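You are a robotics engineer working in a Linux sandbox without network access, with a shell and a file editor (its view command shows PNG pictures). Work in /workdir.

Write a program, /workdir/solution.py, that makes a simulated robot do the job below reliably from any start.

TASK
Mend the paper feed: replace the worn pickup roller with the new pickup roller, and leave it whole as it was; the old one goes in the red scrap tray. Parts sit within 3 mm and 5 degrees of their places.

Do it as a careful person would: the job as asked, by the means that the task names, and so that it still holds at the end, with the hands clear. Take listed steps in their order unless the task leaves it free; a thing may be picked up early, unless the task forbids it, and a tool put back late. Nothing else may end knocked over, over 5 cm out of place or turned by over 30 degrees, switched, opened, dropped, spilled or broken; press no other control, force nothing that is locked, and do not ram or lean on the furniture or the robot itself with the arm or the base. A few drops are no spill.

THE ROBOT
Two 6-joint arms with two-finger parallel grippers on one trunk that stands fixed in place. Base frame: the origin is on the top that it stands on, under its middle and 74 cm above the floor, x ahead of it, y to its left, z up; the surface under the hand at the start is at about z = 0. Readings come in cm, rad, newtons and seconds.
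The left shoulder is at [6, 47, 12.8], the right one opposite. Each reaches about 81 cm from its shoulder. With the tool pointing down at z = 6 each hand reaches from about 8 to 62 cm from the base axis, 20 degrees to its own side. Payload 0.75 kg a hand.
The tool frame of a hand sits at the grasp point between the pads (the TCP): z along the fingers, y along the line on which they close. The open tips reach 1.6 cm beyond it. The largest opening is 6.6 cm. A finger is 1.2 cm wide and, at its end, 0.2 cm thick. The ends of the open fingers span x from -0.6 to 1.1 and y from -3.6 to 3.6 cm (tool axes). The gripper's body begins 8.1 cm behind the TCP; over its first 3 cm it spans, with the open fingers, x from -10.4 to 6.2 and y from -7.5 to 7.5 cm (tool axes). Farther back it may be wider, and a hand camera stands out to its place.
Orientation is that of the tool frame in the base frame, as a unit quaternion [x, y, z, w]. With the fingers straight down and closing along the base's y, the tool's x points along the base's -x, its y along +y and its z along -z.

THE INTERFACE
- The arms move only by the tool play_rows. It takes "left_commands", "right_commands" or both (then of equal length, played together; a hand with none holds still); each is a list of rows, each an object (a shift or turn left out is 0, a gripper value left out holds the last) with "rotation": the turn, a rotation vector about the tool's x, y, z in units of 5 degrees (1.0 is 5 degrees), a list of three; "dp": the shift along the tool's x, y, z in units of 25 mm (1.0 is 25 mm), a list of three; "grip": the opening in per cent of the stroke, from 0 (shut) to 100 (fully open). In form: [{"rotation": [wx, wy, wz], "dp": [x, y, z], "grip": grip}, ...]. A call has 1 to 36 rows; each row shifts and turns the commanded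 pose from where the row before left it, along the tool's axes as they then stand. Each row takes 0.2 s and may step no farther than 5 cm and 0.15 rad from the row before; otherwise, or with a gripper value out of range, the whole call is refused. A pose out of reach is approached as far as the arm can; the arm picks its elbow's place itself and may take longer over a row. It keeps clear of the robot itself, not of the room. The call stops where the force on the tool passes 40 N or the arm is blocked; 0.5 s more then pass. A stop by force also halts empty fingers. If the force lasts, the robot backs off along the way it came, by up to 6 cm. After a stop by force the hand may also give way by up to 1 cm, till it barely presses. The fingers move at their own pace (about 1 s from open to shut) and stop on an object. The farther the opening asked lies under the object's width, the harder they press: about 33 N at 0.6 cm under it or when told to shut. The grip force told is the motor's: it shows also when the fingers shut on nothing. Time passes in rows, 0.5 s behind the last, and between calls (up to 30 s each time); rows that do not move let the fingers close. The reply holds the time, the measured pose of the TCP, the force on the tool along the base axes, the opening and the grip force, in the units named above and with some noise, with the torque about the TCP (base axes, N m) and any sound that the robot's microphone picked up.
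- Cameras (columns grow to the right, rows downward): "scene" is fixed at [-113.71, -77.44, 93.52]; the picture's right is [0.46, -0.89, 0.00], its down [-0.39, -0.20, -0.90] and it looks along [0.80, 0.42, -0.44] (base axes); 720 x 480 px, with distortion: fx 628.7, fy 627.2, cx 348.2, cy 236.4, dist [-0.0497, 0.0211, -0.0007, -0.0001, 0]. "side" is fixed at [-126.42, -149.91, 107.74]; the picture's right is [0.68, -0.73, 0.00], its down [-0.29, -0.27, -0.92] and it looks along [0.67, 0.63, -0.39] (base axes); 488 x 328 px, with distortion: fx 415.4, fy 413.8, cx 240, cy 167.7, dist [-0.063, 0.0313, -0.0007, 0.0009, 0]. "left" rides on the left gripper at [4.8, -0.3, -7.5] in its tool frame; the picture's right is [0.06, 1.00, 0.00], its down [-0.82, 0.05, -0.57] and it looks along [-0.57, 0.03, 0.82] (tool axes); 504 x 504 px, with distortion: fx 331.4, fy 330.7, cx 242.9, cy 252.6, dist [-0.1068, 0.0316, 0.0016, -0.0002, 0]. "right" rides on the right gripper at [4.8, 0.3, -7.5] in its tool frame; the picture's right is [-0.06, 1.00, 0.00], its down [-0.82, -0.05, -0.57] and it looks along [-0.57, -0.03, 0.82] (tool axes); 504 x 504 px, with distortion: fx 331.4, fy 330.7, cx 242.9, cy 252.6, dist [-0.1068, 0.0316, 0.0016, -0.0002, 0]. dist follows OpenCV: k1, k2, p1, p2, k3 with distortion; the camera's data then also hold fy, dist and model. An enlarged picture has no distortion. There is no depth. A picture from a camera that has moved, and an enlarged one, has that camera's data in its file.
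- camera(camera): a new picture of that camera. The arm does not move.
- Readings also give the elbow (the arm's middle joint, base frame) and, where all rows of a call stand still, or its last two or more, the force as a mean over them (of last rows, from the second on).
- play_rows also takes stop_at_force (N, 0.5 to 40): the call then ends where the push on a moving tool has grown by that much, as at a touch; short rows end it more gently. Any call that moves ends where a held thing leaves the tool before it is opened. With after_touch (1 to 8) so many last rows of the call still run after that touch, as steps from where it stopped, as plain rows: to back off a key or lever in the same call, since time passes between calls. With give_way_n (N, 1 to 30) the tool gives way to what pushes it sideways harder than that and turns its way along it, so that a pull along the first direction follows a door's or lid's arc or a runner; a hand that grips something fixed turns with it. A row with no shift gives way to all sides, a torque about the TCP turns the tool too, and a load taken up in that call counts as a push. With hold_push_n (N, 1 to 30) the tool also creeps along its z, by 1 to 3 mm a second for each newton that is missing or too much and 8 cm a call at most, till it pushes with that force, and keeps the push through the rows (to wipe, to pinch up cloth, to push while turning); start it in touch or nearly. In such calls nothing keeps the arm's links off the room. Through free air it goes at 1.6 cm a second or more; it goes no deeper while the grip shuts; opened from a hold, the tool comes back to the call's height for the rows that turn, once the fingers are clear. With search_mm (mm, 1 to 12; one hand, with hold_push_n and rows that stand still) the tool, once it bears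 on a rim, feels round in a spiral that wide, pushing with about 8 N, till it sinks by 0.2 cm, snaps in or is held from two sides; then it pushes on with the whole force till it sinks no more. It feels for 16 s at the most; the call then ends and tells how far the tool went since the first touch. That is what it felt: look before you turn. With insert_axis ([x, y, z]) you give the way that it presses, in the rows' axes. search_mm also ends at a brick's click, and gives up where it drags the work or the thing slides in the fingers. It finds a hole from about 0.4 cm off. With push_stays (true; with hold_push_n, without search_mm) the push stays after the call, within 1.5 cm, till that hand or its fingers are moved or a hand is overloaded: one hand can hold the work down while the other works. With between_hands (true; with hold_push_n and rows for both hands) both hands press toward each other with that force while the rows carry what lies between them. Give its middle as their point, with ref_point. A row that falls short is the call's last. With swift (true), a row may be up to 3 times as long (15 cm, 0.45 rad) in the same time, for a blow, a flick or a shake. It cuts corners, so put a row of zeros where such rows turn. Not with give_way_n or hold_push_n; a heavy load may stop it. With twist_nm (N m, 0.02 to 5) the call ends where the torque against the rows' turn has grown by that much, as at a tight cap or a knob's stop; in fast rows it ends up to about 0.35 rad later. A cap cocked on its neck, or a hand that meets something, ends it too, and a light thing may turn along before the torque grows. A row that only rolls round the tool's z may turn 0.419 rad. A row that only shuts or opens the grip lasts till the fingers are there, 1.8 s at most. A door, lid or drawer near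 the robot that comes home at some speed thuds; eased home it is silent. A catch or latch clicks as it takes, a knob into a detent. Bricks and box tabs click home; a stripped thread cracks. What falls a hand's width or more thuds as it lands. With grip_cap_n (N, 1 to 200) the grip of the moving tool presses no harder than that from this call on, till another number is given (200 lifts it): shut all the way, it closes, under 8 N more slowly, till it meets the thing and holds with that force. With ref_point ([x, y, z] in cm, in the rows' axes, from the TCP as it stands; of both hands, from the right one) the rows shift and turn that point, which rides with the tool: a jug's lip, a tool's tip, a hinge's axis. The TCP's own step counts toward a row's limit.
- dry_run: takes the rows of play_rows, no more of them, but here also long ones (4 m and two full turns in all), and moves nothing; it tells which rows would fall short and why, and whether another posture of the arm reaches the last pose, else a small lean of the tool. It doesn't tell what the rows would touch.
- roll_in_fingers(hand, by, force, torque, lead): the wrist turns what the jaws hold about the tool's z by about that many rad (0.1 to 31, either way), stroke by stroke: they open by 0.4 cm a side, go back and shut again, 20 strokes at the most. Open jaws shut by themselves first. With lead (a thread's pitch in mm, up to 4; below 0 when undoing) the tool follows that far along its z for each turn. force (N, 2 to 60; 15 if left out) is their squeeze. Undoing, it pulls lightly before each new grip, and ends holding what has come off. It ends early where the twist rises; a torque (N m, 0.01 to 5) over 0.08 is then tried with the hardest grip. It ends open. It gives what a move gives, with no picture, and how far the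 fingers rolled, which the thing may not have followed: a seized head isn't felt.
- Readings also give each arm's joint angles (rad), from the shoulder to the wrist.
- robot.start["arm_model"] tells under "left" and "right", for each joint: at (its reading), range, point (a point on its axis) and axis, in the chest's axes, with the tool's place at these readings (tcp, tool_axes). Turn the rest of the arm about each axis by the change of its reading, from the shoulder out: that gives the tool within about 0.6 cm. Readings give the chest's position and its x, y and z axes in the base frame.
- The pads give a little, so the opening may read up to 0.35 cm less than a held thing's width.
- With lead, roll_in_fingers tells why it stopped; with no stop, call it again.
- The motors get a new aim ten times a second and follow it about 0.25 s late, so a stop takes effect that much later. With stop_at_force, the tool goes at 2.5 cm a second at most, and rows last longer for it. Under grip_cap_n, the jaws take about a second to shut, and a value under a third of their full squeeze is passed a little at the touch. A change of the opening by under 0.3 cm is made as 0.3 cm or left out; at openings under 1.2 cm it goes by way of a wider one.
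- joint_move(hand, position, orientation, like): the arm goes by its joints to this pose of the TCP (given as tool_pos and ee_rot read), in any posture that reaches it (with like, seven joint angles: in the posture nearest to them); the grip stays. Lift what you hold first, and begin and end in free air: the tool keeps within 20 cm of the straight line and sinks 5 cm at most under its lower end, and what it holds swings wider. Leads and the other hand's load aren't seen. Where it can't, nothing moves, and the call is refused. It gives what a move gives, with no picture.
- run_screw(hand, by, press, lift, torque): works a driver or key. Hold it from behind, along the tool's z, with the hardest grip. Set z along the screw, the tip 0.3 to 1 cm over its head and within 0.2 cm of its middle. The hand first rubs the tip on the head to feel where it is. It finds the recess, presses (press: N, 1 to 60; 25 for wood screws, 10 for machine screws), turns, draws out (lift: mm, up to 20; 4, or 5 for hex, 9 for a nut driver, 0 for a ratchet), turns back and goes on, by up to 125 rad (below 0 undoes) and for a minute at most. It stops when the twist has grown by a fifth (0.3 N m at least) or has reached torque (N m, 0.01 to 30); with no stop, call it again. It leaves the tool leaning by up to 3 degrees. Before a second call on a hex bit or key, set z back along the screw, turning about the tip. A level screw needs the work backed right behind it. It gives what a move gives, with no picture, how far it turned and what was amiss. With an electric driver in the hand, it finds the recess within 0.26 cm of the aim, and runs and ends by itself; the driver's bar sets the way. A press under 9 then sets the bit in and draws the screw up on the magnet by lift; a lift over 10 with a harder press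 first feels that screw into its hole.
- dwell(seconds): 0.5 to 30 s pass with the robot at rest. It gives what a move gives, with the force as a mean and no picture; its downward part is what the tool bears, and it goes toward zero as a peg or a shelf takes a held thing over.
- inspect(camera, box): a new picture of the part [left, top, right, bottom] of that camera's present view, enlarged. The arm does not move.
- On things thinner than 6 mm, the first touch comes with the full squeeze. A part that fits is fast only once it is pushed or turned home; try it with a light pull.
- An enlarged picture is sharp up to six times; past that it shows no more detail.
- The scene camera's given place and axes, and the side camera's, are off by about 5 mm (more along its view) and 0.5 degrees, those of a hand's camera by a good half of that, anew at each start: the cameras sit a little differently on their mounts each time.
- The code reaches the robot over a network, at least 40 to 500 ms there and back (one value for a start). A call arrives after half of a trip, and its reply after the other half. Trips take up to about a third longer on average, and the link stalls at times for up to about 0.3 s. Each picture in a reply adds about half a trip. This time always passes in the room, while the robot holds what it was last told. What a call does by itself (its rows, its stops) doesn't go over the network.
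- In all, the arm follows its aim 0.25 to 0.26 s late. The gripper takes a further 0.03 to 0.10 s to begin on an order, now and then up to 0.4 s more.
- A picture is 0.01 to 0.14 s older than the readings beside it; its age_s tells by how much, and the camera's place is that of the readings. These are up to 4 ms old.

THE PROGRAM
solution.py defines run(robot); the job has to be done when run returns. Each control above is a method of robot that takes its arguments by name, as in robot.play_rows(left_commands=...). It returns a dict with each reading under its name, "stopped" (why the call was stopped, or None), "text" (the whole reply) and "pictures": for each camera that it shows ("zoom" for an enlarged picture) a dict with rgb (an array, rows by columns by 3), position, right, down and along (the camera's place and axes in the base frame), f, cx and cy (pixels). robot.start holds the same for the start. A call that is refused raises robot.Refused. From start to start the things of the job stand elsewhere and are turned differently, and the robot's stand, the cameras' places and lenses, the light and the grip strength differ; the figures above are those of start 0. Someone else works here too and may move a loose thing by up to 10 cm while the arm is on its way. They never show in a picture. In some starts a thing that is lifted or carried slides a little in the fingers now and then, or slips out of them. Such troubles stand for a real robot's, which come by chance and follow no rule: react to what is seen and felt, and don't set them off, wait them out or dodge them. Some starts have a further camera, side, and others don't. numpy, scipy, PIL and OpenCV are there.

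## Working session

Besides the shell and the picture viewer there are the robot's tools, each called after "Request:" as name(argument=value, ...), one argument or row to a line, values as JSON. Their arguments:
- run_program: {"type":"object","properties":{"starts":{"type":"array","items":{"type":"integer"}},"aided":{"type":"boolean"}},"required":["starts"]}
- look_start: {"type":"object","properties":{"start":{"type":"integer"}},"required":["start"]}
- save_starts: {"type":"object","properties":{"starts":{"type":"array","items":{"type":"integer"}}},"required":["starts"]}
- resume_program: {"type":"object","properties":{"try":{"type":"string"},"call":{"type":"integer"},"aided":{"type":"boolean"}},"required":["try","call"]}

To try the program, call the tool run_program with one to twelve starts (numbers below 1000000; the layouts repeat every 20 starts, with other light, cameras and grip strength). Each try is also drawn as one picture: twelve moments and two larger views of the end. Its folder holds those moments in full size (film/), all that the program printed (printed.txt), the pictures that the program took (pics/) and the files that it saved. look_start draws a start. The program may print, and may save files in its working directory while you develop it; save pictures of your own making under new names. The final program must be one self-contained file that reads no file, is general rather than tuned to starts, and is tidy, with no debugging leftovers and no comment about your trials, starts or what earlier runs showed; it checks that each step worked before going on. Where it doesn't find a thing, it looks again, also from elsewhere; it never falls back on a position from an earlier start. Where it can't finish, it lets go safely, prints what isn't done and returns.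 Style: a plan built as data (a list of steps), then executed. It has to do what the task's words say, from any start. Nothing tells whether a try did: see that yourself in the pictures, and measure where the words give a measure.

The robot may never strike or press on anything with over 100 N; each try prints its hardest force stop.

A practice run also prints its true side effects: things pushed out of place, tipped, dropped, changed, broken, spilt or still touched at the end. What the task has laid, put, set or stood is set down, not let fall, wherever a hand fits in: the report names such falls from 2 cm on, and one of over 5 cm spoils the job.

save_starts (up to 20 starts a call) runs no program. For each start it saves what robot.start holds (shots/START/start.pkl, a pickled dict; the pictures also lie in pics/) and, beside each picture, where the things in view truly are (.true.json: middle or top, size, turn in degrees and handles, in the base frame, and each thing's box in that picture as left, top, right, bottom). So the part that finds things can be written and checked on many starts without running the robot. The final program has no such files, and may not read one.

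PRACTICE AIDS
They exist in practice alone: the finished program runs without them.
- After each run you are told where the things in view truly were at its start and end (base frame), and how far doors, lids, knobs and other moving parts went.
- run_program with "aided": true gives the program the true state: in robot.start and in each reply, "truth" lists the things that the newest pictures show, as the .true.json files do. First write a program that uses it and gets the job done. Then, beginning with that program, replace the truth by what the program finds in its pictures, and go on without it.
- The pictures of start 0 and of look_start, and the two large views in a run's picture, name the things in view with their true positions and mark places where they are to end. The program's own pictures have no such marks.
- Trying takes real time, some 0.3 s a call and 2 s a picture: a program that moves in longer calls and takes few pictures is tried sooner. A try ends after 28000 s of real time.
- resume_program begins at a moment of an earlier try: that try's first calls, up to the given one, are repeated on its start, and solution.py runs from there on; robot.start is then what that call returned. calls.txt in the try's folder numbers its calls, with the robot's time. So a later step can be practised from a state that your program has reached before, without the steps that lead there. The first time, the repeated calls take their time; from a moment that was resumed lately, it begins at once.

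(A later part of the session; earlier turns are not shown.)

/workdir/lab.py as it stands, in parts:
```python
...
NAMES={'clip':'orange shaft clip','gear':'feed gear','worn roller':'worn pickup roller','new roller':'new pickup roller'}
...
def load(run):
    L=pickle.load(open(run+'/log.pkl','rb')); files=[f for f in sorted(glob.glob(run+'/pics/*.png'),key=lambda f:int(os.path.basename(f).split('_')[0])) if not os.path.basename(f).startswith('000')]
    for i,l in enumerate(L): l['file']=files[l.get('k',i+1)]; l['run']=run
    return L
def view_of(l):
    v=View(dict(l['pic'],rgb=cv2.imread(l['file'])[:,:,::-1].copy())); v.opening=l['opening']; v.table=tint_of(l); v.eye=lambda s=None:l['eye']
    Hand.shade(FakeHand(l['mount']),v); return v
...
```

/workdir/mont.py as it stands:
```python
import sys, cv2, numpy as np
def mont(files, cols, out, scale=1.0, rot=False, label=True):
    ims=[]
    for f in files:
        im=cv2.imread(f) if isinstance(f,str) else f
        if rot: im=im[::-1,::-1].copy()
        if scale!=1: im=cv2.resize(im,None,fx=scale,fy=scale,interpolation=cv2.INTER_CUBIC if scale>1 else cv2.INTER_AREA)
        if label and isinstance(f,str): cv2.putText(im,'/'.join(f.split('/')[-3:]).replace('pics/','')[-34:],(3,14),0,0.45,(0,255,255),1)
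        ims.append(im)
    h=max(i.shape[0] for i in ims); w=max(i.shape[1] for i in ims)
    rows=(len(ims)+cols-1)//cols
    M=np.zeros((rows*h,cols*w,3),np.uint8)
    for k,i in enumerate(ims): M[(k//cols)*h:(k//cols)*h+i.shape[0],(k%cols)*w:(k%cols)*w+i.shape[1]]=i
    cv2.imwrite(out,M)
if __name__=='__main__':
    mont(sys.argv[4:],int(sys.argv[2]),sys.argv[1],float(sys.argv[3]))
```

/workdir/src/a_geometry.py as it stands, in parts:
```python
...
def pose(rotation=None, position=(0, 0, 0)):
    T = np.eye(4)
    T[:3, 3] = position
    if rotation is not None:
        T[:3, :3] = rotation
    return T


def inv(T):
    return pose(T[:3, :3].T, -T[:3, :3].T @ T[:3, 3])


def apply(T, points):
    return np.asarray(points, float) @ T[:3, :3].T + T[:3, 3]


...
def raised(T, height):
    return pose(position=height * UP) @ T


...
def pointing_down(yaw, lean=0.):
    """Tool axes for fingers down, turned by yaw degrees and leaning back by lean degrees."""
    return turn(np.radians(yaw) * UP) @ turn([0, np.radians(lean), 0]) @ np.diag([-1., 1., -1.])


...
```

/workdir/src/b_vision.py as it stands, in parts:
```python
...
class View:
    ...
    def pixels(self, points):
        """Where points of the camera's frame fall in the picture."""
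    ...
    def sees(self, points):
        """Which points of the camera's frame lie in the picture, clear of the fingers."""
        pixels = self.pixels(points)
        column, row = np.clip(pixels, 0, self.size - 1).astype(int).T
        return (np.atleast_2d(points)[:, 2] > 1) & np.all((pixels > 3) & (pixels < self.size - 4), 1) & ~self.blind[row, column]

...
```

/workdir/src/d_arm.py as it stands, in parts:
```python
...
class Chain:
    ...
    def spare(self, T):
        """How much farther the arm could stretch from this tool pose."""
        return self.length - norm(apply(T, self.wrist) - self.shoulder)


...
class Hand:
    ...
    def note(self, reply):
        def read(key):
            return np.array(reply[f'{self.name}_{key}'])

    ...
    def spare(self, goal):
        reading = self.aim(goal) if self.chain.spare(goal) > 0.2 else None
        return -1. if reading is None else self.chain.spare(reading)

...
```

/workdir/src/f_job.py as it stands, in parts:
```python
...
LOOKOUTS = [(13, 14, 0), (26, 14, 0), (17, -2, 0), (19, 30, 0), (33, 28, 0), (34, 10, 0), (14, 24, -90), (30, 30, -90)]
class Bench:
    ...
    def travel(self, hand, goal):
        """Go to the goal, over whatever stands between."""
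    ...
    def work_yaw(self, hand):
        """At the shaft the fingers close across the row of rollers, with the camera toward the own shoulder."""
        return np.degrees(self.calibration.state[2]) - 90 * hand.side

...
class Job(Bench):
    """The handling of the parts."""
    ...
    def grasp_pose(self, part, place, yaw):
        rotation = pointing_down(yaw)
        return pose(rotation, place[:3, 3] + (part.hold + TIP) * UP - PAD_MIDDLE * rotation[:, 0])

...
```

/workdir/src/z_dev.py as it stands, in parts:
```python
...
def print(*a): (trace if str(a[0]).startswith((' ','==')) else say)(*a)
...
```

Request:
run_program(
  starts=[0,1,2,3,4,5,6,7,8,9,10,11],
  aided=true,
)

```text
start 0: the program ran to its end; ended at 380 s after 334 calls; force stops 0; side effects: none; picture: runs/018_start0/film.png
truly, at the start (base frame, cm): brake roller middle [29.0, -12.6, 4.4], turned -90.0 degrees; new pickup roller middle [13.6, -7.1, 1.7], turned 142.0 degrees; feed gear middle [29.0, -9.4, 6.9], turned -90.0 degrees; green shaft clip middle [29.0, -12.5, 6.9], turned -90.0 degrees; orange shaft clip middle [29.0, -9.4, 8.5], turned -90.0 degrees; worn pickup roller middle [29.0, -9.4, 4.4], turned -90.0 degrees; red scrap tray top [28.7, 12.8, 0.4], turned -77.0 degrees; scrap tray middle [28.7, 12.8, 1.2], turned -77.0 degrees; leaflet middle [55.6, -18.9, 13.3], turned -98.0 degrees
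truly, at the end (base frame, cm): brake roller middle [29.0, -12.6, 4.4], turned -90.0 degrees; new pickup roller middle [29.0, -9.4, 4.4], turned 143.0 degrees; feed gear middle [29.0, -9.4, 6.9], turned -91.0 degrees; green shaft clip middle [29.0, -12.5, 6.9], turned -90.0 degrees; orange shaft clip middle [29.0, -9.4, 8.5], turned -84.0 degrees; worn pickup roller middle [28.5, 14.0, 2.1], turned 88.0 degrees; red scrap tray top [28.7, 12.8, 0.4], turned -77.0 degrees; scrap tray middle [28.7, 12.8, 1.2], turned -77.0 degrees; leaflet middle [55.6, -18.9, 13.3], turned -98.0 degrees
#158 INJECT worn roller row 1 at [-0.48 23.39  0.95]
#334 The paper feed is mended.
#334 cpu 19.268831864

start 1: the program ran to its end; ended at 430 s after 223 calls; force stops 0; side effects: pf worn was dropped, not set down; picture: runs/018_start1/film.png
truly, at the start (base frame, cm): brake roller middle [34.0, 2.4, 4.4], turned -90.0 degrees; new pickup roller middle [25.2, -2.1, 1.7], turned 131.0 degrees; feed gear middle [34.0, 5.6, 6.9], turned -90.0 degrees; green shaft clip middle [34.0, 2.4, 6.9], turned -90.0 degrees; orange shaft clip middle [34.0, 5.6, 8.5], turned -90.0 degrees; worn pickup roller middle [34.0, 5.6, 4.4], turned -90.0 degrees; red scrap tray top [30.3, 27.2, 0.4], turned -63.0 degrees; scrap tray middle [30.3, 27.2, 1.2], turned -63.0 degrees; leaflet middle [58.4, 13.3, 13.3], turned -78.0 degrees
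truly, at the end (base frame, cm): brake roller middle [34.0, 2.4, 4.4], turned -90.0 degrees; new pickup roller middle [25.2, -2.1, 1.7], turned 131.0 degrees; feed gear middle [23.0, 13.3, 0.8], turned -85.0 degrees; green shaft clip middle [34.0, 2.4, 6.9], turned -90.0 degrees; orange shaft clip middle [23.6, 5.5, 0.7], turned -90.0 degrees; worn pickup roller middle [24.9, 22.3, 1.5], turned -105.0 degrees; red scrap tray top [30.3, 27.2, 0.4], turned -63.0 degrees; scrap tray middle [30.3, 27.2, 1.2], turned -63.0 degrees; leaflet middle [58.4, 13.3, 13.3], turned -78.0 degrees
#108 INJECT worn roller row 6 at [-2.34 16.09 10.51]
#109 put the worn roller in the scrap tray: the worn roller has slipped out of the fingers
#137 put the worn roller in the scrap tray: the worn roller is nowhere to be seen
#165 put the worn roller in the scrap tray: the worn roller is nowhere to be seen
#193 put the worn roller in the scrap tray: the worn roller is nowhere to be seen
#222 put the worn roller in the scrap tray: the worn roller is nowhere to be seen
#223 Not done: put the worn roller in the scrap tray; fit the new roller; put the gear back; put the clip back and press it home; take the hands away.
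#223 cpu 13.571974745999999

start 2: the program ran to its end; ended at 173 s after 135 calls; force stops 0; side effects: pf worn was dropped, not set down; picture: runs/018_start2/film.png
truly, at the start (base frame, cm): brake roller middle [29.0, -12.6, 4.4], turned -90.0 degrees; new pickup roller middle [31.7, -24.4, 1.7], turned -90.0 degrees; feed gear middle [29.0, -9.4, 6.9], turned -90.0 degrees; green shaft clip middle [29.0, -12.6, 6.9], turned -90.0 degrees; orange shaft clip middle [29.0, -9.4, 8.5], turned -90.0 degrees; worn pickup roller middle [29.0, -9.4, 4.4], turned -90.0 degrees; red scrap tray top [26.8, 7.7, 0.4], turned -64.0 degrees; scrap tray middle [26.8, 7.7, 1.2], turned -64.0 degrees; leaflet middle [57.2, -12.7, 13.3], turned -76.0 degrees
truly, at the end (base frame, cm): brake roller middle [29.0, -12.6, 4.4], turned -90.0 degrees; new pickup roller middle [31.7, -24.4, 1.7], turned -90.0 degrees; feed gear middle [18.5, -2.3, 0.8], turned -90.0 degrees; green shaft clip middle [29.0, -12.6, 6.9], turned -90.0 degrees; orange shaft clip middle [13.1, -14.2, 0.7], turned -65.0 degrees; worn pickup roller middle [14.5, 0.7, 1.5], turned 84.0 degrees; red scrap tray top [26.8, 7.7, 0.4], turned -64.0 degrees; scrap tray middle [26.8, 7.7, 1.2], turned -64.0 degrees; leaflet middle [57.2, -12.7, 13.3], turned -76.0 degrees
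#93 INJECT worn roller row 1 at [-0.06 -0.25 10.28]
#94 put the worn roller in the scrap tray: the worn roller has slipped out of the fingers
#131 put the worn roller in the scrap tray: the worn roller is nowhere to be seen
#132 put the worn roller in the scrap tray: the left hand cannot reach a pose on its way
#133 put the worn roller in the scrap tray: the left hand cannot reach a pose on its way
#134 put the worn roller in the scrap tray: the left hand cannot reach a pose on its way
#135 Not done: put the worn roller in the scrap tray; fit the new roller; put the gear back; put the clip back and press it home; take the hands away.
#135 cpu 9.895202060999999

start 3: the program ran to its end; ended at 379 s after 376 calls; force stops 0; side effects: none; picture: runs/018_start3/film.png
truly, at the start (base frame, cm): brake roller middle [24.0, -7.6, 4.4], turned -90.0 degrees; new pickup roller middle [24.2, 7.2, 1.7], turned 108.0 degrees; feed gear middle [24.0, -4.4, 6.9], turned -90.0 degrees; green shaft clip middle [24.0, -7.6, 6.9], turned -90.0 degrees; orange shaft clip middle [24.0, -4.4, 8.5], turned -90.0 degrees; worn pickup roller middle [24.0, -4.4, 4.4], turned -90.0 degrees; red scrap tray top [12.9, 17.5, 0.4], turned -123.0 degrees; leaflet middle [43.3, 1.7, 13.3], turned -89.0 degrees; scrap tray middle [12.9, 17.5, 1.2], turned -123.0 degrees
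truly, at the end (base frame, cm): brake roller middle [24.0, -7.6, 4.4], turned -90.0 degrees; new pickup roller middle [24.0, -4.4, 4.4], turned -79.0 degrees; feed gear middle [24.0, -4.4, 6.9], turned -90.0 degrees; green shaft clip middle [24.0, -7.6, 6.9], turned -90.0 degrees; orange shaft clip middle [24.0, -4.4, 8.5], turned -96.0 degrees; worn pickup roller middle [13.0, 17.0, 2.1], turned -90.0 degrees; red scrap tray top [12.9, 17.5, 0.4], turned -123.0 degrees; scrap tray middle [12.9, 17.5, 1.2], turned -123.0 degrees; leaflet middle [43.3, 1.7, 13.3], turned -89.0 degrees; ream of copy paper middle [55.8, -57.3, 7.5], turned 2.0 degrees
#152 INJECT worn roller row 4 at [-11.49  21.29   5.34]
#153 put the worn roller in the scrap tray: the worn roller has slipped out of the fingers
#226 INJECT new roller row 0 at [-0.05 -0.09 10.01]
#227 fit the new roller: the new roller has slipped out of the fingers
#313 INJECT clip row 1 at [-0.02 -0.1   8.78]
#376 The paper feed is mended.
#376 cpu 19.79187934

start 4: the program ran to its end; ended at 310 s after 190 calls; force stops 0; side effects: pf gear on the floor; picture: runs/018_start4/film.png
truly, at the start (base frame, cm): brake roller middle [34.0, -7.6, 4.4], turned -90.0 degrees; new pickup roller middle [38.9, -20.3, 1.7], turned -172.0 degrees; feed gear middle [34.0, -4.4, 6.9], turned -90.0 degrees; green shaft clip middle [34.0, -7.6, 6.9], turned -90.0 degrees; orange shaft clip middle [34.0, -4.4, 8.5], turned -90.0 degrees; worn pickup roller middle [34.0, -4.4, 4.4], turned -90.0 degrees; red scrap tray top [29.7, 14.9, 0.4], turned -63.0 degrees; scrap tray middle [29.7, 14.9, 1.2], turned -63.0 degrees; leaflet middle [60.7, 6.5, 13.3], turned -77.0 degrees
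truly, at the end (base frame, cm): brake roller middle [34.0, -7.6, 4.4], turned -90.0 degrees; new pickup roller middle [38.9, -20.3, 1.7], turned -172.0 degrees; green shaft clip middle [34.0, -7.6, 6.9], turned -90.0 degrees; orange shaft clip middle [24.6, -3.9, 0.7], turned -90.0 degrees; worn pickup roller middle [34.0, -4.4, 4.4], turned -90.0 degrees; red scrap tray top [29.7, 14.9, 0.4], turned -63.0 degrees; scrap tray middle [29.7, 14.9, 1.2], turned -63.0 degrees
#68 INJECT gear row 0 at [-5.02 -3.62  8.59]
#69 take the gear off: the gear has slipped out of the fingers
#104 take the gear off: the gear is nowhere to be seen
#132 take the gear off: the gear is nowhere to be seen
#161 take the gear off: the gear is nowhere to be seen
#189 take the gear off: the gear is nowhere to be seen
#190 Not done: take the gear off; put the worn roller in the scrap tray; fit the new roller; put the gear back; put the clip back and press it home; take the hands away.
#190 cpu 11.118284286

start 5: the program ran to its end; ended at 204 s after 181 calls; force stops 0; side effects: none; picture: runs/018_start5/film.png
truly, at the start (base frame, cm): brake roller middle [29.0, -12.6, 4.4], turned -90.0 degrees; new pickup roller middle [29.5, -24.3, 1.7], turned 106.0 degrees; feed gear middle [29.0, -9.4, 6.9], turned -90.0 degrees; green shaft clip middle [29.0, -12.5, 6.9], turned -90.0 degrees; orange shaft clip middle [29.0, -9.4, 8.5], turned -90.0 degrees; worn pickup roller middle [29.0, -9.4, 4.4], turned -90.0 degrees; red scrap tray top [27.9, 7.9, 0.4], turned -78.0 degrees; scrap tray middle [27.9, 7.9, 1.2], turned -78.0 degrees; leaflet middle [55.6, -12.9, 13.3], turned -76.0 degrees
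truly, at the end (base frame, cm): brake roller middle [29.0, -12.6, 4.4], turned -90.0 degrees; new pickup roller middle [29.5, -24.3, 1.7], turned 106.0 degrees; feed gear middle [17.5, -2.4, 0.8], turned -91.0 degrees; green shaft clip middle [29.0, -12.5, 6.9], turned -90.0 degrees; orange shaft clip middle [19.5, -10.5, 0.7], turned -90.0 degrees; worn pickup roller middle [10.8, -8.2, 1.7], turned -122.0 degrees; red scrap tray top [27.9, 7.9, 0.4], turned -78.0 degrees; scrap tray middle [27.9, 7.9, 1.2], turned -78.0 degrees; leaflet middle [55.6, -12.9, 13.3], turned -76.0 degrees
#133 the worn roller has been moved; following it
#133 put the worn roller in the scrap tray: the left hand cannot reach a pose on its way
#178 put the worn roller in the scrap tray: the left hand cannot reach a pose on its way
#179 put the worn roller in the scrap tray: the left hand cannot reach a pose on its way
#180 put the worn roller in the scrap tray: the left hand cannot reach a pose on its way
#181 put the worn roller in the scrap tray: the left hand cannot reach a pose on its way
#181 Not done: put the worn roller in the scrap tray; fit the new roller; put the gear back; put the clip back and press it home; take the hands away.
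#181 cpu 13.434254269999998

start 6: the program ran to its end; ended at 374 s after 363 calls; force stops 0; side effects: none; picture: runs/018_start6/film.png
truly, at the start (base frame, cm): brake roller middle [29.0, -7.6, 4.4], turned -90.0 degrees; new pickup roller middle [17.7, -9.2, 1.7], turned 48.0 degrees; feed gear middle [29.0, -4.4, 6.9], turned -90.0 degrees; green shaft clip middle [29.0, -7.6, 6.9], turned -90.0 degrees; orange shaft clip middle [29.0, -4.4, 8.5], turned -90.0 degrees; worn pickup roller middle [29.0, -4.4, 4.4], turned -90.0 degrees; red scrap tray top [26.6, 19.8, 0.4], turned -98.0 degrees; scrap tray middle [26.6, 19.8, 1.2], turned -98.0 degrees; leaflet middle [53.8, -10.1, 13.3], turned -101.0 degrees
truly, at the end (base frame, cm): brake roller middle [29.0, -7.6, 4.4], turned -90.0 degrees; new pickup roller middle [29.0, -4.4, 4.4], turned 48.0 degrees; feed gear middle [29.0, -4.4, 6.9], turned -92.0 degrees; green shaft clip middle [29.0, -7.6, 6.9], turned -90.0 degrees; orange shaft clip middle [29.0, -4.4, 8.5], turned -56.0 degrees; worn pickup roller middle [26.5, 20.0, 2.1], turned 88.0 degrees; red scrap tray top [26.6, 19.9, 0.4], turned -98.0 degrees; scrap tray middle [26.6, 19.9, 1.2], turned -98.0 degrees; leaflet middle [53.8, -10.1, 13.3], turned -101.0 degrees
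#71 INJECT gear row 9 at [-10.39  10.05   4.42]
#72 take the gear off: the gear has slipped out of the fingers
#287 INJECT clip row 2 at [-1.54  0.12 10.43]
#288 put the clip back and press it home: the clip has slipped out of the fingers
#363 The paper feed is mended.
#363 cpu 19.325981093000003

start 7: the program ran to its end; ended at 329 s after 185 calls; force stops 0; side effects: none; picture: runs/018_start7/film.png
truly, at the start (base frame, cm): brake roller middle [29.0, -7.6, 4.4], turned -90.0 degrees; new pickup roller middle [27.3, -27.5, 1.7], turned -159.0 degrees; feed gear middle [29.0, -4.4, 6.9], turned -90.0 degrees; green shaft clip middle [29.0, -7.6, 6.9], turned -90.0 degrees; orange shaft clip middle [29.0, -4.4, 8.5], turned -90.0 degrees; worn pickup roller middle [29.0, -4.4, 4.4], turned -90.0 degrees; red scrap tray top [33.7, 14.2, 0.4], turned -70.0 degrees; scrap tray middle [33.7, 14.2, 1.2], turned -70.0 degrees; leaflet middle [56.9, -15.7, 13.3], turned -91.0 degrees
truly, at the end (base frame, cm): brake roller middle [29.0, -7.6, 4.4], turned -90.0 degrees; new pickup roller middle [27.3, -27.5, 1.7], turned -159.0 degrees; feed gear middle [22.0, -13.0, 0.8], turned 49.0 degrees; green shaft clip middle [29.0, -7.6, 6.9], turned -90.0 degrees; orange shaft clip middle [18.7, -4.3, 0.7], turned -90.0 degrees; worn pickup roller middle [29.0, -4.4, 4.4], turned -90.0 degrees; red scrap tray top [33.7, 14.2, 0.4], turned -70.0 degrees; scrap tray middle [33.7, 14.2, 1.2], turned -70.0 degrees; leaflet middle [56.9, -15.7, 13.3], turned -91.0 degrees
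#64 INJECT gear row 5 at [-10.1   -8.02   4.67]
#65 take the gear off: the gear has slipped out of the fingers
#100 take the gear off: the gear is nowhere to be seen
#128 take the gear off: the gear is nowhere to be seen
#156 take the gear off: the gear is nowhere to be seen
#184 take the gear off: the gear is nowhere to be seen
#185 Not done: take the gear off; put the worn roller in the scrap tray; fit the new roller; put the gear back; put the clip back and press it home; take the hands away.
#185 cpu 13.779142734

start 8: the program ran to its end; ended at 363 s after 343 calls; force stops 0; side effects: none; picture: runs/018_start8/film.png
truly, at the start (base frame, cm): brake roller middle [34.0, -12.6, 4.4], turned -90.0 degrees; new pickup roller middle [30.6, -25.7, 1.7], turned -30.0 degrees; feed gear middle [34.0, -9.4, 6.9], turned -90.0 degrees; green shaft clip middle [34.0, -12.6, 6.9], turned -90.0 degrees; orange shaft clip middle [34.0, -9.4, 8.5], turned -90.0 degrees; worn pickup roller middle [34.0, -9.4, 4.4], turned -90.0 degrees; red scrap tray top [34.5, 18.1, 0.4], turned -90.0 degrees; scrap tray middle [34.5, 18.1, 1.2], turned -90.0 degrees; leaflet middle [62.7, -0.4, 13.3], turned -95.0 degrees
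truly, at the end (base frame, cm): brake roller middle [34.0, -12.6, 4.4], turned -90.0 degrees; new pickup roller middle [34.0, -9.4, 4.4], turned -33.0 degrees; feed gear middle [34.0, -9.4, 6.9], turned -91.0 degrees; green shaft clip middle [34.0, -12.6, 6.9], turned -90.0 degrees; orange shaft clip middle [34.0, -9.4, 8.5], turned -91.0 degrees; worn pickup roller middle [34.8, 18.3, 2.1], turned -89.0 degrees; red scrap tray top [34.6, 17.9, 0.4], turned -90.0 degrees; scrap tray middle [34.6, 17.9, 1.2], turned -90.0 degrees
#156 INJECT worn roller row 1 at [ 0.09 27.92  2.08]
#158 put the worn roller in the scrap tray: something is in the way under the worn roller
#198 INJECT new roller row 2 at [ -3.82 -16.69   2.21]
#215 INJECT new roller row 1 at [ 0.02 -0.01  8.21]
#216 fit the new roller: the new roller has slipped out of the fingers
#343 The paper feed is mended.
#343 cpu 19.786262186

start 9: the program ran to its end; ended at 307 s after 188 calls; force stops 0; side effects: none; picture: runs/018_start9/film.png
truly, at the start (base frame, cm): brake roller middle [29.0, -17.6, 4.4], turned -90.0 degrees; new pickup roller middle [35.7, -28.7, 1.7], turned -13.0 degrees; feed gear middle [29.0, -14.4, 6.9], turned -90.0 degrees; green shaft clip middle [29.0, -17.5, 6.9], turned -90.0 degrees; orange shaft clip middle [29.0, -14.4, 8.5], turned -90.0 degrees; worn pickup roller middle [29.0, -14.4, 4.4], turned -90.0 degrees; red scrap tray top [27.6, 13.6, 0.4], turned -124.0 degrees; box of gel pens middle [63.0, 41.0, 1.3], turned -82.0 degrees; leaflet middle [60.8, -12.9, 13.3], turned -88.0 degrees; ream of copy paper middle [60.8, -67.3, 7.5], turned 2.0 degrees; ream of copy paper middle [61.0, -67.0, 2.5], turned -2.0 degrees; scrap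 tray middle [27.6, 13.6, 1.2], turned -124.0 degrees
truly, at the end (base frame, cm): brake roller middle [29.0, -17.6, 4.4], turned -90.0 degrees; new pickup roller middle [35.7, -28.7, 1.7], turned -13.0 degrees; feed gear middle [19.3, -21.1, 0.8], turned 173.0 degrees; green shaft clip middle [29.0, -17.6, 6.9], turned -90.0 degrees; orange shaft clip middle [18.7, -13.9, 0.7], turned -104.0 degrees; worn pickup roller middle [29.0, -14.4, 4.4], turned -90.0 degrees; red scrap tray top [27.6, 13.6, 0.4], turned -124.0 degrees; scrap tray middle [27.6, 13.6, 1.2], turned -124.0 degrees; leaflet middle [60.8, -12.9, 13.3], turned -88.0 degrees
#67 INJECT gear row 1 at [-5.27 -3.9   8.02]
#68 take the gear off: the gear has slipped out of the fingers
#103 take the gear off: the gear is nowhere to be seen
#131 take the gear off: the gear is nowhere to be seen
#159 take the gear off: the gear is nowhere to be seen
#187 take the gear off: the gear is nowhere to be seen
#188 Not done: take the gear off; put the worn roller in the scrap tray; fit the new roller; put the gear back; put the clip back and press it home; take the hands away.
#188 cpu 12.735249033

start 10: the program ran to its end; ended at 388 s after 315 calls; force stops 0; side effects: none; picture: runs/018_start10/film.png
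truly, at the start (base frame, cm): brake roller middle [24.0, -2.6, 4.4], turned -90.0 degrees; new pickup roller middle [30.9, -2.2, 1.7], turned 136.0 degrees; feed gear middle [24.0, 0.6, 6.9], turned -90.0 degrees; green shaft clip middle [24.0, -2.6, 6.9], turned -90.0 degrees; orange shaft clip middle [24.0, 0.6, 8.5], turned -90.0 degrees; worn pickup roller middle [24.0, 0.6, 4.4], turned -90.0 degrees; red scrap tray top [13.4, 21.8, 0.4], turned -105.0 degrees; leaflet middle [46.9, 9.5, 13.3], turned -97.0 degrees; scrap tray middle [13.4, 21.8, 1.2], turned -105.0 degrees
truly, at the end (base frame, cm): brake roller middle [24.0, -2.6, 4.4], turned -90.0 degrees; new pickup roller middle [24.0, 0.6, 4.4], turned 137.0 degrees; feed gear middle [24.0, 0.6, 6.9], turned -90.0 degrees; green shaft clip middle [24.0, -2.6, 6.9], turned -90.0 degrees; orange shaft clip middle [24.0, 0.6, 8.5], turned -90.0 degrees; worn pickup roller middle [13.5, 21.8, 2.1], turned -91.0 degrees; red scrap tray top [13.4, 21.9, 0.4], turned -105.0 degrees; scrap tray middle [13.4, 21.9, 1.2], turned -105.0 degrees; leaflet middle [46.9, 9.5, 13.3], turned -97.0 degrees; ream of copy paper middle [55.8, -52.3, 7.5], turned 2.0 degrees; ream of copy paper middle [56.0, -52.0, 2.5], turned -2.0 degrees
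#315 The paper feed is mended.
#315 cpu 16.550662999

start 11: the program ran to its end; ended at 416 s after 322 calls; force stops 0; side effects: none; picture: runs/018_start11/film.png
truly, at the start (base frame, cm): brake roller middle [19.0, -17.6, 4.4], turned -90.0 degrees; new pickup roller middle [12.2, -31.8, 1.7], turned -113.0 degrees; feed gear middle [19.0, -14.4, 6.9], turned -90.0 degrees; green shaft clip middle [19.0, -17.6, 6.9], turned -90.0 degrees; orange shaft clip middle [19.0, -14.4, 8.5], turned -90.0 degrees; worn pickup roller middle [19.0, -14.4, 4.4], turned -90.0 degrees; red scrap tray top [18.8, 5.8, 0.4], turned -77.0 degrees; box of gel pens middle [53.0, 41.0, 1.3], turned -82.0 degrees; leaflet middle [47.8, -6.5, 13.3], turned -80.0 degrees; ream of copy paper middle [50.8, -67.3, 7.5], turned 2.0 degrees; box of label rolls middle [55.0, 80.0, 3.1], turned -97.0 degrees
truly, at the end (base frame, cm): brake roller middle [19.0, -17.6, 4.4], turned -90.0 degrees; new pickup roller middle [19.0, -14.4, 4.4], turned -113.0 degrees; feed gear middle [19.0, -14.4, 6.9], turned -91.0 degrees; green shaft clip middle [19.0, -17.6, 6.9], turned -90.0 degrees; orange shaft clip middle [19.0, -14.4, 8.5], turned -63.0 degrees; worn pickup roller middle [18.7, 5.9, 2.1], turned -81.0 degrees; red scrap tray top [18.8, 5.8, 0.4], turned -77.0 degrees; box of gel pens middle [53.0, 41.0, 1.3], turned -82.0 degrees; scrap tray middle [18.8, 5.8, 1.2], turned -77.0 degrees; leaflet middle [47.8, -6.5, 13.3], turned -80.0 degrees; ream of copy paper middle [50.8, -67.3, 7.5], turned 2.0 degrees
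#66 INJECT gear row 1 at [  2.18 -16.11   2.86]
#67 take the gear off: the gear has slipped out of the fingers
#178 INJECT gear row 0 at [  1.37 -12.3    6.35]
#179 put the gear back: the gear has slipped out of the fingers
#203 INJECT gear row 1 at [  1.29 -11.12   7.43]
#204 put the gear back: the gear has slipped out of the fingers
#322 The paper feed is mended.
#322 cpu 16.278961207000002
```

```bash
cd /workdir; R=runs/018_start5; awk '/#12[89] /{p=1} p' $R/trace.txt | grep -v "chi\|  - \|fit feed" | cut -c1-170 | awk 'NR<22 || NR>62' | head -60; for n in 176 177 178 181; do grep "^#$n " $R/texts.txt | grep -o "left_tool_pos: [^|]*\|left_ee_rot[^|]*\|left_joint angles: [^|]*\|stopped.*" | tr '\n' ' '; echo; done; R=runs/018_start2; tail -22 $R/trace.txt | cut -c1-170;  for n in 129 131; do grep "^#$n " $R/texts.txt | grep -o "left_tool_pos: [^|]*\|left_ee_rot[^|]*\|left_joint angles: [^|]*\|stopped.*" | tr '\n' ' '; echo; done; python3 -c "
import pickle,glob;s=pickle.load(open(glob.glob('shots/*/start.pkl')[0],'rb'));print(s['arm_model']['left'])"
```

```text
  #128 145.3 l n1 [-17.64   0.6    7.24]  lag [-0.06  0.05  0.38] F [-0.3  3.8  1.6] w 4.81   
  #129 146.1 l n1 [-17.44   0.45   6.66]  lag [ 0.02 -0.1   0.5 ] F [ 0.1 -1.9  2.3] w 4.81   
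  #130 146.9 l n1 [-17.39   0.56   5.83]  lag [ 0.06 -0.08  0.35] F [ 0.2 -2.   2. ] w 4.81   
  #131 fit worn roller share 0.97 moved [ 0.03 -0.1   0.04] [ 0.06 -0.06  0.  ] world [ 12.2  -13.6    1.74] tilt 0.1 true [12.2, -13.7, 1.7] tilt 0 yaw -107.0
  #132 fit worn roller share 0.86 moved [0.01 0.03 0.04] [ 0.37 -0.01 -0.  ] world [ 12.21 -13.58   1.78] tilt 0.4 true [12.2, -13.7, 1.7] tilt 0 yaw -107.0
  #133 149.0 l n5 [-17.41   0.69   7.96]  lag [ 0.04  0.05 -0.33] F [-0.7 10.3 -1.9] w 4.81   
SAY the worn roller has been moved; following it
 -- travel left
SAY put the worn roller in the scrap tray: the left hand cannot reach a pose on its way
  #134 150.6 l n1 [-17.42   0.71   7.8 ]  lag [ 0.03  0.07 -0.49] F [ 0.9 -6.   0.9] w 5.8   
  #135 153.2 l n10 [-17.41   0.79  14.91]  lag [0.05 0.14 0.11] F [-1.2 12.  -3. ] w 5.8   
 -- travel left
  #136 158.7 l n24 [-4.64 44.46 25.97]  lag [ 0.01  0.07 -0.03] F [ 4.6 -2.3  2.8] w 5.8   
 -- take_up right
  #137 159.5 r n1 [ -3.65 -25.92  26.01]  lag [0.21 0.04 0.01] F [-1.1 -0.4 -1.3] w 4.78   
 -- travel right
  #138 165.6 r n27 [-16.48  -4.14   8.35]  lag [ 0.28 -0.12  0.22] F [-0.7 -2.   1.9] w 4.78   
  #139 fit worn roller share 0.92 moved [0.   0.01 0.17] [-0.07  0.01  0.  ] world [ 12.07 -13.45   1.87] tilt 0.1 true [12.2, -13.7, 1.7] tilt 0 yaw -107.0
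  #140 fit worn roller share 0.86 moved [-0.01  0.    0.04] [0.09 0.1  0.  ] world [ 12.06 -13.45   1.91] tilt 0.1 true [12.2, -13.7, 1.7] tilt 0 yaw -107.0
  #141 166.8 r n1 [-16.65  -3.79   7.91]  lag [0.36 0.1  0.48] F [0.9 1.  2.7] w 4.78   
  #142 167.6 r n1 [-16.77  -3.92   7.14]  lag [0.38 0.04 0.41] F [-0.1  0.6  3.4] w 4.78   
  #178 200.5 l n1 [-4.85 44.61 25.91]  lag [-0.2   0.22 -0.09] F [ 0.1  0.3 -1.1] w 4.81   
 -- travel left
SAY put the worn roller in the scrap tray: the left hand cannot reach a pose on its way
 -- take_up left
  #179 201.6 l n1 [-4.85 44.61 25.92]  lag [-0.2   0.22 -0.08] F [-1.1 -0.2 -1.7] w 4.81   
 -- travel left
SAY put the worn roller in the scrap tray: the left hand cannot reach a pose on its way
 -- take_up left
  #180 202.6 l n1 [-4.85 44.61 25.93]  lag [-0.2   0.22 -0.07] F [ 0.6  1.  -1.9] w 4.81   
 -- travel left
SAY put the worn roller in the scrap tray: the left hand cannot reach a pose on its way
 -- take_up left
  #181 203.7 l n1 [-4.85 44.61 25.93]  lag [-0.2   0.22 -0.07] F [ 1.1  1.  -1.3] w 4.81   
 -- travel left
SAY put the worn roller in the scrap tray: the left hand cannot reach a pose on its way
======= let go safely
SAY Not done: put the worn roller in the scrap tray; fit the new roller; put the gear back; put the clip back and press it home; take the hands away.
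SAY cpu 13.434254269999998
left_tool_pos: [24.64, 35.22, 25.91]  left_ee_rot: [-0.007, 1.0, -0.004, -0.008]  left_joint angles: [0.55, -0.447, 0.0, 1.902, 0.016, 1.695, 0.565]  
left_tool_pos: [24.64, 35.23, 25.92]  left_ee_rot: [-0.007, 1.0, -0.004, -0.008]  left_joint angles: [0.55, -0.447, 0.0, 1.902, 0.016, 1.695, 0.565]  
left_tool_pos: [24.57, 35.26, 25.91]  left_ee_rot: [-0.007, 1.0, -0.004, -0.009]  left_joint angles: [0.55, -0.447, 0.0, 1.902, 0.016, 1.698, 0.565]  
left_tool_pos: [24.57, 35.26, 25.93]  left_ee_rot: [-0.007, 1.0, -0.004, -0.009]  left_joint angles: [0.55, -0.447, 0.0, 1.902, 0.016, 1.698, 0.565]  
  #125 fit worn roller share 0.23 moved [-0.18  0.03  0.01] [-0.02 -0.   -0.  ] world [ 52.84 -49.57   1.71] tilt 0.0 true [14.5, 0.7, 1.5] tilt 90 yaw 84.0
 -- travel left
  #126 160.1 l n10 [ 0.44 39.8  31.1 ]  lag [-0.3   0.38  0.1 ] F [-4.   2.3 -3.1] w 6.59   
 -- travel left
  #128 165.5 l n23 [-10.17  39.45  31.07]  lag [ 0.08 -0.02  0.07] F [ 2.1 -2.8  2.1] w 6.59   
 -- travel left
  #130 168.1 l n9 [ 3.44 37.64 31.19]  lag [-0.29  0.23  0.19] F [-4.1  2.4 -4.6] w 6.59   
SAY put the worn roller in the scrap tray: the worn roller is nowhere to be seen
  #132 168.9 l n1 [ 3.44 37.63 31.2 ]  lag [-0.29  0.22  0.2 ] F [-4.2  2.9 -3.7] w 6.59   
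 -- travel left
SAY put the worn roller in the scrap tray: the left hand cannot reach a pose on its way
  #133 169.8 l n1 [ 3.45 37.63 31.21]  lag [-0.28  0.22  0.21] F [-3.1  2.1 -3.9] w 6.59   
 -- travel left
SAY put the worn roller in the scrap tray: the left hand cannot reach a pose on its way
  #134 170.8 l n1 [ 3.45 37.63 31.22]  lag [-0.28  0.22  0.22] F [-3.9  2.4 -3.6] w 6.59   
 -- travel left
SAY put the worn roller in the scrap tray: the left hand cannot reach a pose on its way
======= let go safely
 -- travel left
  #135 172.9 l n7 [-4.39 44.45 26.22]  lag [-0.15  0.01  0.22] F [ 3.3 -2.2  3.2] w 6.59   
SAY Not done: put the worn roller in the scrap tray; fit the new roller; put the gear back; put the clip back and press it home; take the hands away.
SAY cpu 9.895202060999999


{'at': [0.90094, 0.26162, 0.0, 1.16134, -0.00052, 1.73381, 0.89431], 'range': [[-3.05433, 3.05433], [-1.81514, 1.22173], [0.0, 0.0], [0.03491, 3.10669], [-3.05433, 3.05433], [-1.8326, 2.19911], [-3.05433, 3.05433]], 'point': [[6.0, 47.0, -4.8], [6.0, 47.0, 0.0], [6.0, 47.0, 0.0], [14.39, 36.41, 27.44], [26.67, 20.9, 30.39], [32.81, 13.15, 31.86], [32.72, 13.27, 21.39]], 'axis': [[0.0, 0.0, -1.0], [0.7839, 0.6208, 0.0], [0.0, 0.0, 0.0], [0.7839, 0.6208, 0.0], [-0.6141, 0.7754, -0.1474], [0.7839, 0.6209, 0.0005], [0.0089, -0.0121, 0.9999]], 'slides': [False, False, False, False, False, False, False], 'tcp': [32.64, 13.39, 11.89], 'tool_axes': [[-1.0, 0.0057, 0.0082], [0.0058, 0.9999, 0.0121], [-0.0081, 0.0121, -0.9999]]}
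```

```bash
cd /workdir; R=runs/018_start5; awk '/#14[3-9] /{p=1} p' $R/trace.txt | grep  "fit\|-- " | cut -c1-150 | head -12; cat > sim.py <<'E'
"""offline job with a kinematic dummy robot"""
import pickle,glob,numpy as np
src=''.join(open(f'/workdir/src/{f}.py').read() for f in ('a_geometry','b_vision','c_models','d_arm','e_find','f_job','g_run'))
exec(compile(src,'all','exec'))
np.set_printoptions(suppress=True,linewidth=220,precision=2)
class R: 
    class Refused(Exception): pass
def job_at(n,feed):
    r=R(); r.start=pickle.load(open(f'/workdir/shots/{n}/start.pkl','rb')); j=Job(r); j.calibration.state[:2]=feed; j.feed_found=True; return j
E
ls shots | tr '\n' ' '; cat > t21.py <<'E'
from sim import *
j=job_at(5,(29,-9.4)); h=j.hands[1]; p=j.parts['worn roller']
print(h.chain.length,h.chain.wrist,h.chain.shoulder)
for xy in ((10.8,-8.2),(12.2,-13.7)):
  for dz in (0,3,5.3,10):
    print(xy,dz,[round(h.spare(raised(j.grasp_pose(p,pose(position=[*xy,0]),j.work_yaw(h)+c),dz)),1) for c in (0,45,90,135,180)], h.chain.spare(raised(j.grasp_pose(p,pose(position=[*xy,0]),j.work_yaw(h)),dz)))
E
python3 t21.py
```

```text
  #145 fit worn roller share 0.98 moved [0.01 0.02 0.17] [-0.05 -0.   -0.  ] world [ 12.03 -13.42   1.87] tilt 0.0 true [12.2, -13.7, 1.7] tilt 0 yaw 
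  #146 fit worn roller share 0.87 moved [-0.01  0.01  0.  ] [ 0.01  0.05 -0.  ] world [ 12.02 -13.41   1.87] tilt 0.1 true [12.2, -13.7, 1.7] tilt 0 y
  #155 fit worn roller share 0.94 moved [-0.   -0.01 -0.06] [-0.43 -0.02  0.  ] world [ 11.94 -14.18   3.96] tilt 2.3 true [12.1, -14.4, 3.8] tilt 2 y
 -- travel right
 -- set_down right
  #158 fit worn roller share 0.93 moved [ 0.03  0.01 -0.02] [-0.02 -0.    0.  ] world [11.22 -8.36  5.69] tilt 0.8 true [11.3, -8.6, 5.6] tilt 1 yaw -
 -- let_go right
  #174 fit worn roller share 0.96 moved [ 0.   -0.    0.19] [-0.09  0.05 -0.  ] world [10.7  -7.99  1.89] tilt 0.1 true [10.8, -8.2, 1.7] tilt 0 yaw -
  #175 fit worn roller share 0.90 moved [-0.01  0.01  0.  ] [ 0.02  0.06 -0.  ] world [10.69 -7.98  1.9 ] tilt 0.1 true [10.8, -8.2, 1.7] tilt 0 yaw -
 -- travel right
 -- take_up left
 -- travel left
0 1 10 11 12 13 14 15 16 17 18 19 2 3 4 5 6 7 8 9 60.58499585588303 [ -0.01  -0.   -19.98] [ 6.   47.01 12.81]
(10.8, -8.2) 0 [np.float64(4.0), np.float64(4.1), np.float64(4.3), np.float64(4.5), np.float64(4.6)] 3.999279525616231
(10.8, -8.2) 3 [np.float64(3.4), np.float64(3.5), np.float64(3.7), np.float64(3.9), np.float64(4.0)] 3.396343923105995
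(10.8, -8.2) 5.3 [np.float64(2.8), np.float64(2.9), np.float64(3.1), np.float64(3.3), np.float64(3.4)] 2.832730245471872
(10.8, -8.2) 10 [np.float64(1.4), np.float64(1.5), np.float64(1.7), np.float64(1.9), np.float64(2.0)] 1.4190821030662235
(12.2, -13.7) 0 [-1.0, -1.0, -1.0, -1.0, -1.0] -1.5285348810381763
(12.2, -13.7) 3 [-1.0, -1.0, -1.0, -1.0, -1.0] -2.0783053489318633
(12.2, -13.7) 5.3 [-1.0, -1.0, -1.0, -1.0, -1.0] -2.593098378847664
(12.2, -13.7) 10 [-1.0, -1.0, -1.0, -1.0, -1.0] -3.887888042720327
```

```bash
cd /workdir; grep "^#130 " runs/018_start2/texts.txt | cut -c1-420; cat > t21.py <<'E'
from sim import *
import re
j=job_at(2,(29,-9.4)); h=j.hands[1]
t=[l for l in open('runs/018_start2/texts.txt') if l.startswith('#130 ')][0]
rep={k:eval(v) for k,v in re.findall(r'\| (left_[a-z_ ]+): ([^|]*) ',t)}
h.note(rep)
for x,y,yaw in LOOKOUTS:
    g=pose(pointing_down(yaw),[x,y,31]); print(x,y,yaw,h.spare(g),h.chain.spare(g))
    def go(*goals,step): print('  ',[round(h.spare(G),1) for G in goals],[round(G[2,3]) for G in goals])
    h.go=go; h.rise_to=lambda *a:None
    j.travel(h,g)
E
python3 t21.py 2>&1 | sed 's/np.float64//g'
```

```text
#130 time: 168.1 | left_tool_pos: [32.83, 28.12, 30.92] | left_ee_rot: [-0.003, 1.0, 0.014, 0.011] | left_force: [-4.1, 2.4, -4.6] | left_ft_torque: [-0.06, -0.22, 0.04] | left_grip_width: 6.59 | left_grip_force: 0.0 | left_joint angles: [0.635, -0.072, 0.0, 1.382, -0.037, 1.829, 0.63] | left_elbow: [9.0, 44.8, 43.19] | right_tool_pos: [24.82, -34.83, 26.14] | right_ee_rot: [-0.035, 0.999, 0.014, -0.014] | right_forc
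13 14 0 9.66085005172549 9.66085010628705
   [(10.7), (11.0), (11.2), (11.3), (11.4), (11.4), (11.4), (11.2), (11.1), (10.8), (10.5), (10.1), (9.7), (9.7)] [31, 31, 31, 31, 31, 31, 31, 31, 31, 31, 31, 31, 31, 31]
26 14 0 6.328926131457877 6.328926194174983
   [(10.1), (9.7), (9.3), (8.8), (8.3), (7.7), (7.0), (6.3), (6.3)] [31, 31, 31, 31, 31, 31, 31, 31, 31]
17 -2 0 -1.0 -2.477343464363017
   [(10.1), (9.8), (9.5), (9.1), (8.6), (8.0), (7.4), (6.8), (6.1), (5.3), (4.5), (3.6), (2.7), (1.7), (0.7), -1.0, -1.0, -1.0, -1.0] [31, 31, 31, 31, 31, 31, 31, 31, 31, 31, 31, 31, 31, 31, 31, 31, 31, 31, 31]
19 30 0 16.844519399842454 16.844519443428275
   [(11.5), (12.5), (13.5), (14.4), (15.3), (16.1), (16.8), (16.8)] [31, 31, 31, 31, 31, 31, 31, 31]
33 28 0 10.141075178827627 10.141075232815155
   [(10.1), (10.1)] [31, 31]
34 10 0 0.5240909619798515 0.5240910298636123
   [(9.6), (8.7), (7.8), (6.9), (5.9), (4.9), (3.9), (2.8), (1.7), (0.5), (0.5)] [31, 31, 31, 31, 31, 31, 31, 31, 31, 31, 31]
14 24 -90 15.321309177314433 15.321309190058898
   [(11.1), (11.8), (12.4), (13.0), (13.5), (14.0), (14.4), (14.7), (15.0), (15.2), (15.3), (15.3)] [31, 31, 31, 31, 31, 31, 31, 31, 31, 31, 31, 31]
30 30 -90 12.420746767252595 12.42074674916725
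   [(10.6), (10.8), (11.0), (11.2), (11.4), (11.6), (11.8), (11.9), (12.1), (12.3), (12.4), (12.4)] [31, 31, 31, 31, 31, 31, 31, 31, 31, 31, 31, 31]
```

```bash
cd /workdir; cat > t22.py <<'E'
from lab import *
k=0
for s,name in ((7,'gear'),(9,'gear'),(1,'worn roller'),(2,'worn roller')):
    L=load(f'runs/018_start{s}'); best=[]
    for l in L:
        t=l['truth'].get(NAMES[name])
        if t and l['where'][name]=='lost':
            v=view_of(l); P=apply(inv(l['eye']),[t['centre']])
            if v.sees(P)[0]: best.append((v.focal[0]/P[0,2],l['n'],v,P,t))
    best.sort(key=lambda b:-b[0])
    for sc,n,v,P,t in best[:2]:
        u=v.pixels(P)[0].astype(int); r=int(sc*3.2); im=cv2.copyMakeBorder(v.rgb[:,:,::-1],r,r,r,r,0)[u[1]:u[1]+2*r,u[0]:u[0]+2*r]
        cv2.imwrite(f'v/b{k}.png',cv2.resize(im,(340,340),interpolation=cv2.INTER_CUBIC)); k+=1; print(s,n,round(sc),t['centre'],t['tilt'],t['yaw'])
E
python3 t22.py; python3 mont.py v/m.png 4 1 v/b[0-7].png
```

```text
7 69 18 [22.0, -13.0, 0.8] 180 49.0
7 87 12 [22.0, -13.0, 0.8] 180 49.0
9 72 18 [19.3, -21.1, 0.8] 180 173.0
9 142 11 [19.3, -21.1, 0.8] 180 173.0
1 111 18 [24.9, 22.3, 1.5] 90 -105.0
1 118 10 [24.9, 22.3, 1.5] 90 -105.0
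2 118 19 [14.5, 0.7, 1.5] 90 84.0
2 116 14 [14.5, 0.7, 1.5] 90 84.0
```

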